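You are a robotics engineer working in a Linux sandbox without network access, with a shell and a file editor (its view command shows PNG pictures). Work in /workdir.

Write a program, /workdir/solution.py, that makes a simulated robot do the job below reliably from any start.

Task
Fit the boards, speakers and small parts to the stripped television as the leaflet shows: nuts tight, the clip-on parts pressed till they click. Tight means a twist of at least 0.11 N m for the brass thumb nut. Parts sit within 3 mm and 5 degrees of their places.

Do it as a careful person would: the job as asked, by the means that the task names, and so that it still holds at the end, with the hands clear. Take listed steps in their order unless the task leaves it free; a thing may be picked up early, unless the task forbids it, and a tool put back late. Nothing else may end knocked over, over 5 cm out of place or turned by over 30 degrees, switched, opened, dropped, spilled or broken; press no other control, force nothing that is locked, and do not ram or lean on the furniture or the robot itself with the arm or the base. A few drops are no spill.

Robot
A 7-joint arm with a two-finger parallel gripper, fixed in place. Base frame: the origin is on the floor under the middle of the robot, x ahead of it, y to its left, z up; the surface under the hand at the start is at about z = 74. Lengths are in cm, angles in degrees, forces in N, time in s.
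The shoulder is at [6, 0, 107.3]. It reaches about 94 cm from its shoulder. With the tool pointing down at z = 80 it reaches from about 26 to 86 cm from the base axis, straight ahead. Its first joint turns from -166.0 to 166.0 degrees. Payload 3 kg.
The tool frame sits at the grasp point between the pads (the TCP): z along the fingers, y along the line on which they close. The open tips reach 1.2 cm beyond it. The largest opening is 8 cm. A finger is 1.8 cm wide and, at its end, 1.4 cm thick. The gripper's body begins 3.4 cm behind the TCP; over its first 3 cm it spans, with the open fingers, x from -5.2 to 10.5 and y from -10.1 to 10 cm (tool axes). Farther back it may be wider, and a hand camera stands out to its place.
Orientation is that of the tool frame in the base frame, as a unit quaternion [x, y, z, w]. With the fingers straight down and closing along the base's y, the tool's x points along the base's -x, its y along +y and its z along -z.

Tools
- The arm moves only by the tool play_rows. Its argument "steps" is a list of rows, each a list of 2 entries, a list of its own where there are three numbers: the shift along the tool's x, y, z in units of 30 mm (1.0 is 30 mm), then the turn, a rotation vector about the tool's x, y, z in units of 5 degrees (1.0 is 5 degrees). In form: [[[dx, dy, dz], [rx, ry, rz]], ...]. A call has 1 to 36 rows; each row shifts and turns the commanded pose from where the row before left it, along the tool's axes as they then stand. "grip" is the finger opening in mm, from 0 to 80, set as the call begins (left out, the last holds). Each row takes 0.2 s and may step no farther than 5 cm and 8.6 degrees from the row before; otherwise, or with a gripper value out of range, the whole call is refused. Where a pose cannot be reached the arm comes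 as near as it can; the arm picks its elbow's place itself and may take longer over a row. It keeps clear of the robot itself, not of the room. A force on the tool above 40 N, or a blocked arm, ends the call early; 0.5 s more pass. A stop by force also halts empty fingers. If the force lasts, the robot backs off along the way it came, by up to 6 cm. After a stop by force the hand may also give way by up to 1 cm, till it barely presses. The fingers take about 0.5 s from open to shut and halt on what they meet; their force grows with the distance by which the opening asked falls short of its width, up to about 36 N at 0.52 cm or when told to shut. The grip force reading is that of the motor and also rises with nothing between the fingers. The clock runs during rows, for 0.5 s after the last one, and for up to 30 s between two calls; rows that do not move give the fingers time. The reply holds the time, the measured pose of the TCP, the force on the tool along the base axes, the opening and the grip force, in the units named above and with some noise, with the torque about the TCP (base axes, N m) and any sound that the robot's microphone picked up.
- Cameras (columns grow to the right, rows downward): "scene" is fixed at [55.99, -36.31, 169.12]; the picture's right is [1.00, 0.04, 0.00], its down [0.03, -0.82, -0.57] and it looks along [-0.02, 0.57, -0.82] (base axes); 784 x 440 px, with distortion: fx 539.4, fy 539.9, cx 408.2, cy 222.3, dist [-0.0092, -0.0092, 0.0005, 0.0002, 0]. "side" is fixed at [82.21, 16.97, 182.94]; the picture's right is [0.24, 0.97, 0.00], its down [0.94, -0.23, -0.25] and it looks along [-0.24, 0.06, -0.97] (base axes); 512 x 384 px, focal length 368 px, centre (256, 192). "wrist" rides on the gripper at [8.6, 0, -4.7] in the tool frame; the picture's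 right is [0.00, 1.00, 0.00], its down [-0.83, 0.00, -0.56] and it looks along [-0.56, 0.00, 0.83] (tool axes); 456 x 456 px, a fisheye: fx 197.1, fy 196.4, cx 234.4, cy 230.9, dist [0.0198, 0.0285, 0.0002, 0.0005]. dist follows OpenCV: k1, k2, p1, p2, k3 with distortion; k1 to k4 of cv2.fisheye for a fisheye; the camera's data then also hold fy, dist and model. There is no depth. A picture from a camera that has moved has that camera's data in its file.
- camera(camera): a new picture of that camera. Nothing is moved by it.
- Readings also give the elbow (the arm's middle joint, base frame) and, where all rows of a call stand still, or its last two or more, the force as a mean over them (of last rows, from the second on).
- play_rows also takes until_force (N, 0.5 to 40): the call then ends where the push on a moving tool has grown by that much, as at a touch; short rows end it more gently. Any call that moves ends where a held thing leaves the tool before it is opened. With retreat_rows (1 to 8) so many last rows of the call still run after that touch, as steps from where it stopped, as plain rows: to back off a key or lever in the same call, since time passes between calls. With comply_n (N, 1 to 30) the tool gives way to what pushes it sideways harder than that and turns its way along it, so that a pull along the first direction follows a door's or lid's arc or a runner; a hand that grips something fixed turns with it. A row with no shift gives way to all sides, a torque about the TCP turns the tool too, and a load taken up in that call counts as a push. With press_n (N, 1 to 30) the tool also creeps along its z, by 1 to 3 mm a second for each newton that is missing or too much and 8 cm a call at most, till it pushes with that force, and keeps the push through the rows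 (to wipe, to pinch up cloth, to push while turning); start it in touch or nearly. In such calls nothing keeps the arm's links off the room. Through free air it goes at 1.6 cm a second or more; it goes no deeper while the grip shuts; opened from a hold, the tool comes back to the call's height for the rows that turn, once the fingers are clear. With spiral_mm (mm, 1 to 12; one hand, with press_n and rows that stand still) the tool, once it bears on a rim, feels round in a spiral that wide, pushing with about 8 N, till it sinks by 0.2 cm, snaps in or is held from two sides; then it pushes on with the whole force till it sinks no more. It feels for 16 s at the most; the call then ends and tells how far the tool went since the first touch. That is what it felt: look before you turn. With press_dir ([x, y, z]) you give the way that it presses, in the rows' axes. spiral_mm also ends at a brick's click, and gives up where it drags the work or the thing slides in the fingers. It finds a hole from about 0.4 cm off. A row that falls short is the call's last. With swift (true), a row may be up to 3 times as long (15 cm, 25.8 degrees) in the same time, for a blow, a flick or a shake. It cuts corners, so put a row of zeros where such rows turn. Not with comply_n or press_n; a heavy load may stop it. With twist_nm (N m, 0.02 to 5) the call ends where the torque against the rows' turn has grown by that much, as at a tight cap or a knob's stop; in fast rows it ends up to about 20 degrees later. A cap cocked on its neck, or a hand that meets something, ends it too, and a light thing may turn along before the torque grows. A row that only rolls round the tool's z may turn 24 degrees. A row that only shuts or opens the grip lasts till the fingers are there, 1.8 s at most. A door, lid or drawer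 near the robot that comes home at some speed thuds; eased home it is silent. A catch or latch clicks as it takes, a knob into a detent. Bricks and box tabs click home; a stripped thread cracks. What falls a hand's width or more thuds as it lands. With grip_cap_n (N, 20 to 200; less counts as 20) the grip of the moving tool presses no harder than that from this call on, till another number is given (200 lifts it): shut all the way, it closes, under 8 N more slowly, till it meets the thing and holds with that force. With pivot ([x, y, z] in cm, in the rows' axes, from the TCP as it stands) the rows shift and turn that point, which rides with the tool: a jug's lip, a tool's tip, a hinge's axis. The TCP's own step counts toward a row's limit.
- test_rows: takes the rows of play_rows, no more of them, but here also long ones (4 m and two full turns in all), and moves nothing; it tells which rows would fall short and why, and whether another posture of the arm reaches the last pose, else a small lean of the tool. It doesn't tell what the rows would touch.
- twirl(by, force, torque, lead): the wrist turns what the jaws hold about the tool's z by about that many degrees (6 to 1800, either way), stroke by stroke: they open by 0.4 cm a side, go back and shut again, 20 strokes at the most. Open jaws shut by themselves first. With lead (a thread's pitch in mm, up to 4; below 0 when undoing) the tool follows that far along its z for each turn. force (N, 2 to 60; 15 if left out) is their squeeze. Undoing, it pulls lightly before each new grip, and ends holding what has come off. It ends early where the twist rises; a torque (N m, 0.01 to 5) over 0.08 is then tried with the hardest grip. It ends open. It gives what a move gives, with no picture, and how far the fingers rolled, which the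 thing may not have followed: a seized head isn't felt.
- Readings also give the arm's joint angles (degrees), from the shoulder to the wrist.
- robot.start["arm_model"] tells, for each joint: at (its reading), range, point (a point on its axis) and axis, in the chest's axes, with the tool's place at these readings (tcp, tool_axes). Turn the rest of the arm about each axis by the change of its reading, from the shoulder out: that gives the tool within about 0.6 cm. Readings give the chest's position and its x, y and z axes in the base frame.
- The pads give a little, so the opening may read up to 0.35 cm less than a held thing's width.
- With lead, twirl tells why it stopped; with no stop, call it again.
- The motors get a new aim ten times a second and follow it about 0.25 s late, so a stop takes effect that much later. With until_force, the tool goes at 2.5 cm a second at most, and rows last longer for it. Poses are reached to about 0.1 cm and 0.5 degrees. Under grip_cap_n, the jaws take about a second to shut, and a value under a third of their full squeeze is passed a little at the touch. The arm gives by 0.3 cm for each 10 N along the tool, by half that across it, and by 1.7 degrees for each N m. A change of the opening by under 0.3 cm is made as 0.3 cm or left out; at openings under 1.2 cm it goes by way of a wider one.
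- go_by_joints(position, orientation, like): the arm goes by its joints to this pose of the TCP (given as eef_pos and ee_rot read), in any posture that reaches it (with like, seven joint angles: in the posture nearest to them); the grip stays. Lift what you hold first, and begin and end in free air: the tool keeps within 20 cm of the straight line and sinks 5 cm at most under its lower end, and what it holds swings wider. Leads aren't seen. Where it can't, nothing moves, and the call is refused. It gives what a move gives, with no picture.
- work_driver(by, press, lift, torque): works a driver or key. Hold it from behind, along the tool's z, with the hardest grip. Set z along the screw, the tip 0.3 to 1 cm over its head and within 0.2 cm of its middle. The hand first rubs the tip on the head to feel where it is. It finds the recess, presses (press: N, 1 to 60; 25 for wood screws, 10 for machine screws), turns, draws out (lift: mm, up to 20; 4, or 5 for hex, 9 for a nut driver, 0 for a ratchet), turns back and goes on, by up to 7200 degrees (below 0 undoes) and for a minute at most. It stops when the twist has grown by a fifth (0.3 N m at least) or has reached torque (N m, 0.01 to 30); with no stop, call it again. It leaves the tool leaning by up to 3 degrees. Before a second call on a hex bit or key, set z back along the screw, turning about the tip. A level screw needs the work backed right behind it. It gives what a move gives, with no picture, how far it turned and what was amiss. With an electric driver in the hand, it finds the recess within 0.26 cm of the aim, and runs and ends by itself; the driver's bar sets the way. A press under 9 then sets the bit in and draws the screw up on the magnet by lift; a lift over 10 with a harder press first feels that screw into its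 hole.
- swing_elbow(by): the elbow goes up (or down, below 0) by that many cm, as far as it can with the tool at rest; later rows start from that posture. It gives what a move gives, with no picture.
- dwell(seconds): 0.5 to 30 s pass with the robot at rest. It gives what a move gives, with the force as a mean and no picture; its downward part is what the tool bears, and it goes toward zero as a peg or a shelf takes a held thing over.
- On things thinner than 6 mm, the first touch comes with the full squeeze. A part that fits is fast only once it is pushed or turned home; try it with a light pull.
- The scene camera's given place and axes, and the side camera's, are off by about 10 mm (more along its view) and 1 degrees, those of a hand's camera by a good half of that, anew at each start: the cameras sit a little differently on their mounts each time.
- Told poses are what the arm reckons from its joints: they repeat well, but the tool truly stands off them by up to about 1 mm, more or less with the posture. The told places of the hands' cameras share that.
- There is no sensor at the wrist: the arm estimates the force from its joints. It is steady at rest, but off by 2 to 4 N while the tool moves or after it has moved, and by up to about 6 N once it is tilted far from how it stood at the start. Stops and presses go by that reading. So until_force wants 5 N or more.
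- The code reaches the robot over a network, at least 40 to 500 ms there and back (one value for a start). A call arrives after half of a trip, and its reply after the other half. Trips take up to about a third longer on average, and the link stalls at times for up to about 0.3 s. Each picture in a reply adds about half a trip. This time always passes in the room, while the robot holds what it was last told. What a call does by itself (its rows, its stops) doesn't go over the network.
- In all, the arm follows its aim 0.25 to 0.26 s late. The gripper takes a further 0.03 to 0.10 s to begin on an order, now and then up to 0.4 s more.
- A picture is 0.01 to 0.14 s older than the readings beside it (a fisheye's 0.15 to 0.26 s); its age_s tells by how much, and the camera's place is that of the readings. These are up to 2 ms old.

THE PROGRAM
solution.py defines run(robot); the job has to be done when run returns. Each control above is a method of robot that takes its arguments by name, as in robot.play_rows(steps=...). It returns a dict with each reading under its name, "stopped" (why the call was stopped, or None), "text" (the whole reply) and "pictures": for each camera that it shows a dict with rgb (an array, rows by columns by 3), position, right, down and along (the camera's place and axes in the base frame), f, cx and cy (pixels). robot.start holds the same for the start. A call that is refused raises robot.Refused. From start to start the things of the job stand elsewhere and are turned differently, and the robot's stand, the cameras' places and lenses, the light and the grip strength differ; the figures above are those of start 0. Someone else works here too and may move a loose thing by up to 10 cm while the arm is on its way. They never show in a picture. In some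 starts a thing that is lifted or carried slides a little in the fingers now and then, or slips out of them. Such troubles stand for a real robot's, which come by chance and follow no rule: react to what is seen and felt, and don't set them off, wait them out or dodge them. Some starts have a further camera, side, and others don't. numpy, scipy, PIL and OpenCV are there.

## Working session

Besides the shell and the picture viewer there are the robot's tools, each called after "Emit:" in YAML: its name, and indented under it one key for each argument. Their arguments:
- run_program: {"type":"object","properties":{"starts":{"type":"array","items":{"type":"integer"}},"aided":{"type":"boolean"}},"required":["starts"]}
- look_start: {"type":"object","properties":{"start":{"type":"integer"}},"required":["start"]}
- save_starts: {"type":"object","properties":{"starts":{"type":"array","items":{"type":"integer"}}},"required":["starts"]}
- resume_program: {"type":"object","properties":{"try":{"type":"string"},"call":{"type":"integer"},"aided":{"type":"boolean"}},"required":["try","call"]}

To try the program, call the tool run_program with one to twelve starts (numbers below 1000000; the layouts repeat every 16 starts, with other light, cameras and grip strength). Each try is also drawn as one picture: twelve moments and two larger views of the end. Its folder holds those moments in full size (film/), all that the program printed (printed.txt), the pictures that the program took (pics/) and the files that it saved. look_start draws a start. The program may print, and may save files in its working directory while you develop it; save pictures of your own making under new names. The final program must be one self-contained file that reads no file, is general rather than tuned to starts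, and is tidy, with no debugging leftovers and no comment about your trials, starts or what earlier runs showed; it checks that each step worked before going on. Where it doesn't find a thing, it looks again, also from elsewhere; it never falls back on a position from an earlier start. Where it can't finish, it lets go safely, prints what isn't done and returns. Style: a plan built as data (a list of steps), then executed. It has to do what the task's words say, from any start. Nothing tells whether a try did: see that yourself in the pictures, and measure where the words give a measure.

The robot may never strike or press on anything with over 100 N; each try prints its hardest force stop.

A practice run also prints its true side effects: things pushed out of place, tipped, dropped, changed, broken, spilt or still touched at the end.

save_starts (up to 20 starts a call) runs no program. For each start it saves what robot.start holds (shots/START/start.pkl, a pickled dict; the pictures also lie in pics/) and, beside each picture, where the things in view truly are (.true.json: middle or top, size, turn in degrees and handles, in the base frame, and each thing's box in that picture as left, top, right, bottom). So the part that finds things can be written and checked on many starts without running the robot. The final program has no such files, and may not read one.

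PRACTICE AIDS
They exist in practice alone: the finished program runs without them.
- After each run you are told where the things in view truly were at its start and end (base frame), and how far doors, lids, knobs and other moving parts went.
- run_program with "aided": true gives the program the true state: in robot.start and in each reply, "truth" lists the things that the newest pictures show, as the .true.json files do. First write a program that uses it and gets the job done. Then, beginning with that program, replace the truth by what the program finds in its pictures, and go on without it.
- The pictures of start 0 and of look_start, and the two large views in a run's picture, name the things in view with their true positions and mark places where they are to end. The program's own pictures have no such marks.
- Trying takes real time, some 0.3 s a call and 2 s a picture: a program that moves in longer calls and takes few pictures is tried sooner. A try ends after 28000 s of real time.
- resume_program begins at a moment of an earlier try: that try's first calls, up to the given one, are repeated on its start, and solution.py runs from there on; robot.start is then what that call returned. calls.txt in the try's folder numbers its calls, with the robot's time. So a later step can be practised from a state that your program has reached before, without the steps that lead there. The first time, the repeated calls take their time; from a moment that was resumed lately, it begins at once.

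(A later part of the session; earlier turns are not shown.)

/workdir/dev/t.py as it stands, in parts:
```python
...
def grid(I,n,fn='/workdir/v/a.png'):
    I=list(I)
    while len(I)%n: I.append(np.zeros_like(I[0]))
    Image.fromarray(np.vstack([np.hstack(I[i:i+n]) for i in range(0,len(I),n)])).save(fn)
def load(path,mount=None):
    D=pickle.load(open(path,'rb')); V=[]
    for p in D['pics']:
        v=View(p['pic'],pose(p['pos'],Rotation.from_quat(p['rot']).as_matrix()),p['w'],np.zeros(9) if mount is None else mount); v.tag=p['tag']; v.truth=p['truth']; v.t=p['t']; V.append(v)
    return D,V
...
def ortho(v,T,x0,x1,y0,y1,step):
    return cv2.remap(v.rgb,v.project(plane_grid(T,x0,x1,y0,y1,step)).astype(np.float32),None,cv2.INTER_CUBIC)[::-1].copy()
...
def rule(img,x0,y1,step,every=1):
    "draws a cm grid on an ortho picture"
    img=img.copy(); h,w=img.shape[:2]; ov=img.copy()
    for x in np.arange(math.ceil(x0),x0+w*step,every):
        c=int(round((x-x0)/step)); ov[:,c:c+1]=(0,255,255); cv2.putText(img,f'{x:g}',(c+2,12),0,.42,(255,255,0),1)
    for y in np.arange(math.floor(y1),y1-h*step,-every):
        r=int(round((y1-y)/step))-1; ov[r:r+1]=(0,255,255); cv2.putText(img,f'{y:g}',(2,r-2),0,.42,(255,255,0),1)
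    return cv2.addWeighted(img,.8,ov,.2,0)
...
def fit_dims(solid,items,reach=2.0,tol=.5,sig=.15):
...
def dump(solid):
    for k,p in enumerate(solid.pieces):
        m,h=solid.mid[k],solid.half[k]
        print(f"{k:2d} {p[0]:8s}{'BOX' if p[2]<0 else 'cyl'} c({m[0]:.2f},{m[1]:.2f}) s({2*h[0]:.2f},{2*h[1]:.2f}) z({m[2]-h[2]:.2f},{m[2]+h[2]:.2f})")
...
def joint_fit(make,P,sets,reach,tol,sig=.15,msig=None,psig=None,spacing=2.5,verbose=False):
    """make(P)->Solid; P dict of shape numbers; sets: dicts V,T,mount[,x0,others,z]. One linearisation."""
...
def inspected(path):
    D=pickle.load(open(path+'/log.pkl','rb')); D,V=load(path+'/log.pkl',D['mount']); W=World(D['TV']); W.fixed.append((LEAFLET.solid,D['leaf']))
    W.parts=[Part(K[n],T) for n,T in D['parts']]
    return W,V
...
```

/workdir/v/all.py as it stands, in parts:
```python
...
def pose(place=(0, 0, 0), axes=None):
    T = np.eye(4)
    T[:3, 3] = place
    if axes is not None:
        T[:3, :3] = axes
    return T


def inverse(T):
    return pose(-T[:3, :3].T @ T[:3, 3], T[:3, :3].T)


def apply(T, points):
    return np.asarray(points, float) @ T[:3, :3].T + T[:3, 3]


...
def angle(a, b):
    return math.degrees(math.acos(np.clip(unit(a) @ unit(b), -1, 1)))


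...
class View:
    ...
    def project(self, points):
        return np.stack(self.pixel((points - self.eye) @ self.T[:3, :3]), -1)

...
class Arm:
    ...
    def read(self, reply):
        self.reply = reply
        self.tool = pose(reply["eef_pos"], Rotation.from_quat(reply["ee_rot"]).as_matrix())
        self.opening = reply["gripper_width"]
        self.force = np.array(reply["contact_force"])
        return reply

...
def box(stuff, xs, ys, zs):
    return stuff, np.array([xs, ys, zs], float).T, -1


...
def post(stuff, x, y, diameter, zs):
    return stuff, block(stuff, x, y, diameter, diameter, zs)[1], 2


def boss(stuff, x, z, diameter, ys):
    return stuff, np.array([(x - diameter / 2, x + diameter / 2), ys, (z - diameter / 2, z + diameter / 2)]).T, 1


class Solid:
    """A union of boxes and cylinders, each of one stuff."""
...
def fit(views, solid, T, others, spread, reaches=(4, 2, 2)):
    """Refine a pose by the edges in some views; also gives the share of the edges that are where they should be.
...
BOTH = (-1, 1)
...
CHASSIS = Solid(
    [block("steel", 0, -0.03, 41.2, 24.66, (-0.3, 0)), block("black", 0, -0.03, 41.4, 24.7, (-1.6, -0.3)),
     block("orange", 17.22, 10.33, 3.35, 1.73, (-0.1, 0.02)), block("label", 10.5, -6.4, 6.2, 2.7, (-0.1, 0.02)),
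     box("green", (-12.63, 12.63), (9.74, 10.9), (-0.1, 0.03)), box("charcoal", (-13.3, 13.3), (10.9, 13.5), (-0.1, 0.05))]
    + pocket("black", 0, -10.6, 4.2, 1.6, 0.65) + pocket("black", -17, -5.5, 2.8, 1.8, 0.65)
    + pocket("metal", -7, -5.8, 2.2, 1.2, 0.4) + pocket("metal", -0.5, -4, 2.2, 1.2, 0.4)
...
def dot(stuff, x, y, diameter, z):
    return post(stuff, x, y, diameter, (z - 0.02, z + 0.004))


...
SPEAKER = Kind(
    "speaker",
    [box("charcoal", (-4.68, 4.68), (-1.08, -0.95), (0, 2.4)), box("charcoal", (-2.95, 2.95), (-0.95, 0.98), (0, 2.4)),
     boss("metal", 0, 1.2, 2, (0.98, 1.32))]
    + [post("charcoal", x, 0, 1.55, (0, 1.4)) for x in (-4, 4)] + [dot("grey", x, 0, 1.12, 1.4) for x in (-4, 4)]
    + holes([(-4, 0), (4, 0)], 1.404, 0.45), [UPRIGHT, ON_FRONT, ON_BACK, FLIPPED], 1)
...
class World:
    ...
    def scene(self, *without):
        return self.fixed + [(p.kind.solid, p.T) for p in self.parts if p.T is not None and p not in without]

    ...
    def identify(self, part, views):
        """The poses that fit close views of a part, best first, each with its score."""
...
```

View /workdir/v/a.png

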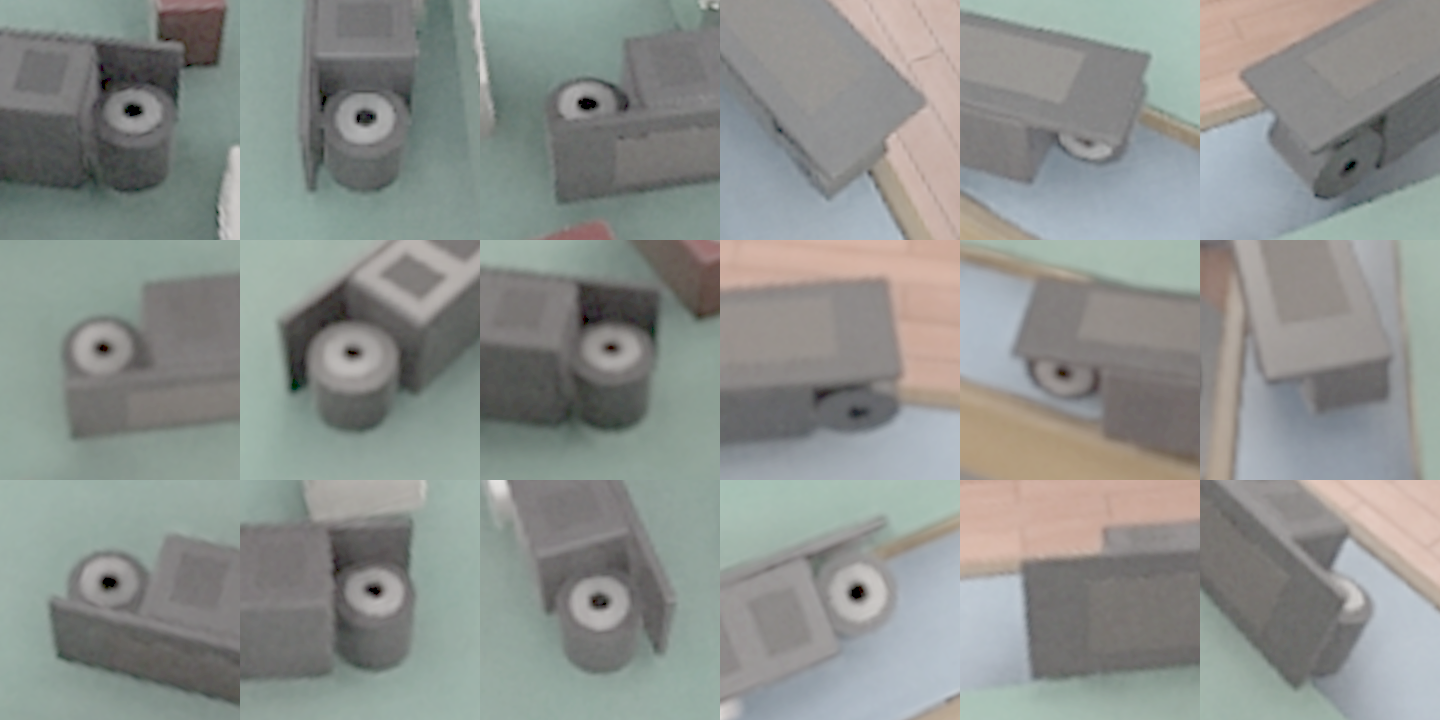

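```bash
cd /workdir; export OMP_NUM_THREADS=1 OPENBLAS_NUM_THREADS=1; cat > /tmp/a.py <<'E'
exec(open('/workdir/dev/t.py').read())
sets=[]
for path in sorted(glob.glob('runs/01[23]_*')):
    W,V=inspected(path); m=pickle.load(open(path+'/log.pkl','rb'))['mount']
    for i,p in enumerate(W.parts):
        if p.kind is SPEAKER:
            U=[v for v in V if v.tag==i]; b=W.identify(p,U)[0]
            if b[3]>.3: sets.append(dict(V=U,T=b[1],mount=m,others=W.scene(p),W=W))
def make(P):
    return Solid([box("charcoal", (-P['fl'], P['fl']), (P['f0'], P['f1']), (0, P['h'])), box("charcoal", (-P['bl'], P['bl']), (P['f1'], P['b1']), (0, P['h'])),
     boss("metal", 0, P['h']/2, P['md'], (P['b1'], P['m1']))]
    + [post("charcoal", s*P['px'], 0, P['pd'], (0, P['ph'])) for s in BOTH] + [post("grey", s*P['px'], 0, P['wd'], (P['ph']-.01,P['wh'])) for s in BOTH]
    + [dot("hole",s*P['px'],0,P['hd'],P['wh']) for s in BOTH])
P=dict(fl=4.68,f0=-1.1,f1=-.95,h=2.4,bl=2.97,b1=1,md=2,m1=1.4,px=4,pd=1.7,ph=1.4,wd=1.15,wh=1.45,hd=.42)
for reach in (3,3,2,2,2,2): P=joint_fit(make,P,sets,reach,reach/3.3,msig=[1e-5]*9,psig=[.2,.2,.2,.03,.03,.03],verbose=True)
S=make(P)
for q in sets:
    T=q['T']; print(round(angle(T[:3,2],Z),1),round(apply(T,(0,P['m1'],1.2) if abs(T[2,2])<.3 else (0,0,0))[2]-q['W'].frame[2,3],2),end='; ')
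E
python /tmp/a.py
```

```text
med 0.33 fl=4.68 f0=-1.17 f1=-0.99 h=2.36 bl=2.96 b1=0.97 md=1.98 m1=1.32 px=3.86 pd=1.66 ph=1.51 wd=1.08 wh=1.59 hd=0.37
med 0.268 fl=4.67 f0=-1.20 f1=-0.99 h=2.34 bl=2.96 b1=0.97 md=1.98 m1=1.31 px=3.85 pd=1.67 ph=1.51 wd=1.09 wh=1.59 hd=0.38
med 0.249 fl=4.67 f0=-1.21 f1=-1.00 h=2.33 bl=2.96 b1=0.96 md=1.98 m1=1.32 px=3.85 pd=1.67 ph=1.50 wd=1.09 wh=1.58 hd=0.39
med 0.247 fl=4.67 f0=-1.21 f1=-1.00 h=2.33 bl=2.96 b1=0.96 md=1.97 m1=1.32 px=3.85 pd=1.67 ph=1.50 wd=1.09 wh=1.58 hd=0.39
med 0.243 fl=4.67 f0=-1.21 f1=-1.00 h=2.33 bl=2.96 b1=0.96 md=1.97 m1=1.32 px=3.85 pd=1.67 ph=1.50 wd=1.09 wh=1.58 hd=0.39
med 0.245 fl=4.67 f0=-1.21 f1=-1.00 h=2.33 bl=2.96 b1=0.96 md=1.97 m1=1.32 px=3.85 pd=1.67 ph=1.50 wd=1.09 wh=1.58 hd=0.39
0.5 -1.62; 89.6 -2.36; 0.5 -1.59; 0.5 -1.55; 0.4 -1.61; 150.0 0.09; 0.8 -1.56; 91.8 -2.3; 0.1 -1.62; 0.4 -1.61; 0.4 -1.61; 0.2 -1.62; 0.5 -1.61; 90.1 -2.35; 0.4 -1.57; 29.9 -1.88; 0.2 -1.59; 90.9 -2.33; 0.5 -1.6; 0.5 -1.63; 
```

```bash
cd /workdir; export OMP_NUM_THREADS=1 OPENBLAS_NUM_THREADS=1; cat > /tmp/a.py <<'E'
exec(open('/workdir/dev/t.py').read())
items=[]
for path in sorted(glob.glob('runs/013_*')):
    W,V=inspected(path)
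    for v in V:
        c=apply(inverse(W.frame),v.eye)
        if abs(c[0])<26 and c[2]<13 and c[1]>-26:
            T,e=fit([v],CHASSIS,W.frame,W.scene()[2:],np.array([.1,.1,.05,.1,.1,.3]),(3,2))
            if e>.35: items.append((v,T,W.scene()[2:]))
print(len(items)); S=CHASSIS
for r in (3,2,2): S=fit_dims(S,items,reach=r)
for k in range(len(S.mid)):
    d=np.r_[S.mid[k]-CHASSIS.mid[k],S.half[k]-CHASSIS.half[k]]
    if abs(d[:2]).max()>.035 or k>=26 and k<44: print(k,S.pieces[k][0],CHASSIS.mid[k],'->',S.mid[k].round(2),(2*S.half[k]).round(2),'top %.2f'%(S.mid[k,2]+S.half[k,2]))
E
python /tmp/a.py
```

```text
122
22 metal [-2.     2.635  0.25 ] -> [-1.99  2.48  0.31] [4.65 0.01 0.62] top 0.62
23 metal [-2.     7.765  0.25 ] -> [-1.96  7.84  0.19] [4.71 0.26 0.44] top 0.41
25 metal [1.665 5.2   0.25 ] -> [1.66 5.31 0.25] [0.23 2.7  0.53] top 0.51
26 metal [-4.2  5.2  0.2] -> [-4.21  5.2   0.18] [0.79 2.39 0.35] top 0.35
27 metal [0.2 5.2 0.2] -> [0.2  5.2  0.17] [0.78 2.39 0.34] top 0.34
28 metal [-4.2   5.2   0.65] -> [-4.22  5.13  0.67] [0.14 0.14 0.63] top 0.99
29 metal [0.2  5.2  0.65] -> [0.23 5.28 0.6 ] [0.21 0.21 0.57] top 0.89
30 metal [4.   5.4  0.95] -> [4.01 5.32 0.94] [0.26 0.26 1.77] top 1.82
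31 metal [16.    5.4   0.95] -> [16.01  5.4   0.94] [0.37 0.37 1.78] top 1.83
32 metal [ 4.   -2.6   0.95] -> [ 4.01 -2.69  0.94] [0.25 0.25 1.81] top 1.85
33 metal [16.   -2.6   0.95] -> [16.01 -2.61  0.92] [0.39 0.39 1.8 ] top 1.82
34 metal [-16.  -10.3   0.8] -> [-15.91 -10.35   0.83] [0.3  0.3  1.71] top 1.69
35 metal [ -8.  -10.3   0.8] -> [ -8.14 -10.34   0.8 ] [0.31 0.31 1.64] top 1.62
36 metal [  8.  -10.3   0.8] -> [  8.03 -10.33   0.79] [0.31 0.31 1.74] top 1.66
37 metal [ 16.  -10.3   0.8] -> [ 15.95 -10.35   0.79] [0.25 0.25 1.63] top 1.61
38 white [-17.6    5.8    0.46] -> [-17.59   5.79   0.46] [0.88 0.88 0.94] top 0.93
39 white [-17.6     5.8     1.285] -> [-17.6    5.79   1.27] [0.36 0.36 0.6 ] top 1.57
40 white [-8.    5.8   0.46] -> [-7.99  5.77  0.48] [0.91 0.91 0.92] top 0.94
41 white [-8.     5.8    1.285] -> [-7.98  5.69  1.29] [0.37 0.37 0.67] top 1.62
42 white [-17.6   -1.4    0.46] -> [-17.59  -1.41   0.46] [0.89 0.89 0.95] top 0.94
43 white [-17.6    -1.4     1.285] -> [-17.6   -1.41   1.28] [0.36 0.36 0.61] top 1.59
45 white [-8.    -1.4    1.285] -> [-8.03 -1.44  1.33] [0.28 0.28 0.68] top 1.67
```

```bash
cd /workdir; export OMP_NUM_THREADS=1 OPENBLAS_NUM_THREADS=1; cat > /tmp/a.py <<'E'
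exec(open('/workdir/dev/t.py').read())
items=[]
for path in sorted(glob.glob('runs/01[23]_*')):
    W,V=inspected(path)
    for v in V:
        c=apply(inverse(W.frame),v.eye)
        if abs(c[0])<26 and c[2]<13 and c[1]>-26:
            T,e=fit([v],CHASSIS,W.frame,W.scene()[2:],np.array([.1,.1,.05,.1,.1,.3]),(3,2))
            if e>.35: items.append((v,T))
pickle.dump(items,open('/tmp/items.pkl','wb'))
I=[]
for (x,y) in ((-16,-10.3),(-8,-10.3),(8,-10.3),(16,-10.3),(4,-2.6),(16,-2.6)):
  for z in (0,1.6 if y<-5 else 1.85):
    acc=[]
    for v,T in items:
        P=apply(T,(x,y,0)); px=v.project(P)
        if np.linalg.norm(P-v.eye)<17 and np.linalg.norm(px-v.c)<200 and px[1]<290:
            im=ortho(v,T@pose(Z*z),x-1,x+1,y-1,y+1,.008).astype(float); acc.append(np.log(im+10)-np.median(np.log(im+10),axis=(0,1)))
    a=np.clip(128+np.mean(acc,0)*330,0,255).astype(np.uint8); a=rule(a,x-1,y+1,.008,1); cv2.putText(a,f'{len(acc)} z{z}',(5,240),0,.5,(255,0,0),1); I.append(a)
grid(I,6)
E
python /tmp/a.py
```

```text
(no output)
```

View /workdir/v/a.png

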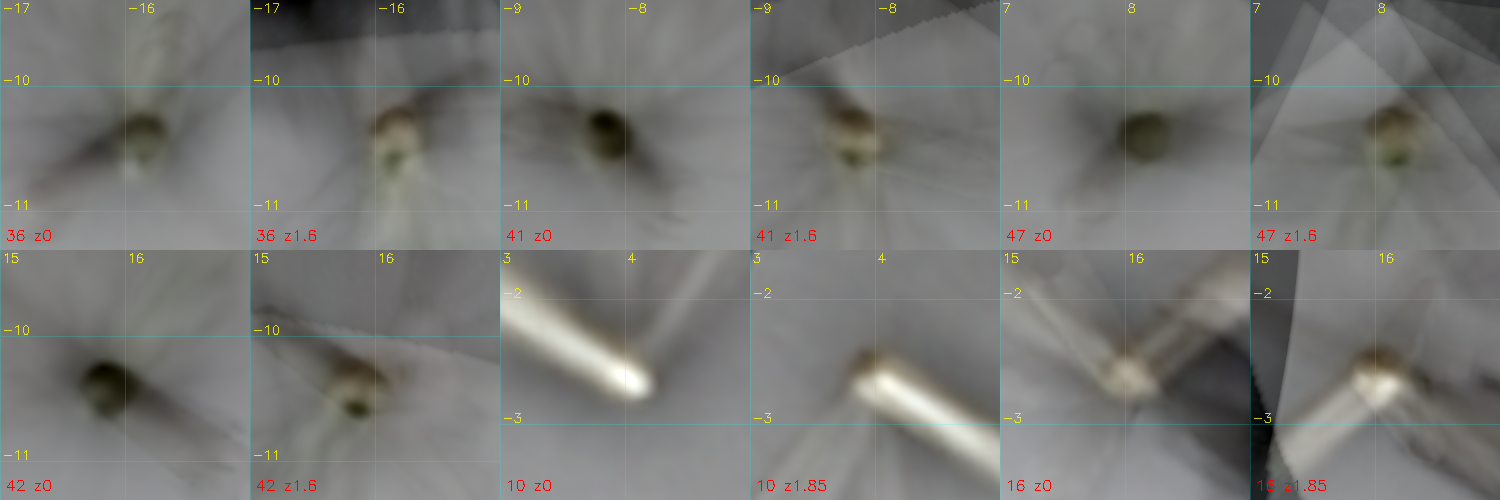

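```bash
cd /workdir; export OMP_NUM_THREADS=1 OPENBLAS_NUM_THREADS=1; cat > /tmp/a.py <<'E'
exec(open('/workdir/dev/t.py').read())
items=pickle.load(open('/tmp/items.pkl','rb')); I=[]
for (x,y,z,h) in ((0,-10.6,.65,2.8),(-17,-5.5,.65,2),(-7,-5.8,.4,2),(-.5,-4,.4,2),(-2,5.2,.5,4.2),(-4.2,5.2,.9,1),(.2,5.2,.9,1),(18.6,-4,1.73,1),(18.6,6.8,1.73,1),(-17.6,-1.4,1.6,1),(-8,5.8,1.6,1),(4,5.4,1.85,1)):
    acc=[]; st=h*2/360
    L=sorted(items,key=lambda a:np.linalg.norm(apply(a[1],(x,y,0))-a[0].eye))
    for v,T in L:
        P=apply(T,(x,y,0)); px=v.project(P)
        if np.linalg.norm(px-v.c)<195 and px[1]<280 and len(acc)<25:
            im=ortho(v,T@pose(Z*z),x-h,x+h-1e-6,y-h,y+h-1e-6,st).astype(float); acc.append(np.log(im+10)-np.median(np.log(im+10),axis=(0,1)))
    a=np.clip(140+np.mean(acc,0)*(250 if z<.6 or z==.9 or z>1.5 and z!=1.73 else 80),0,255).astype(np.uint8)
    for m,hf in zip(CHASSIS.mid,CHASSIS.half):
        if abs(m[2]+hf[2]-z)<.11:
            p0=((m[:2]-hf[:2]-(x-h,y+h))/st*(1,-1)).round().astype(int); p1=((m[:2]+hf[:2]-(x-h,y+h))/st*(1,-1)).round().astype(int); cv2.rectangle(a,tuple(map(int,p0)),tuple(map(int,p1)),(255,0,255),1)
    cv2.putText(a,f'{x},{y} +-{h}',(5,350),0,.5,(255,0,0),1); I.append(a)
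grid(I,4)
E
python /tmp/a.py
```

```text
(no output)
```

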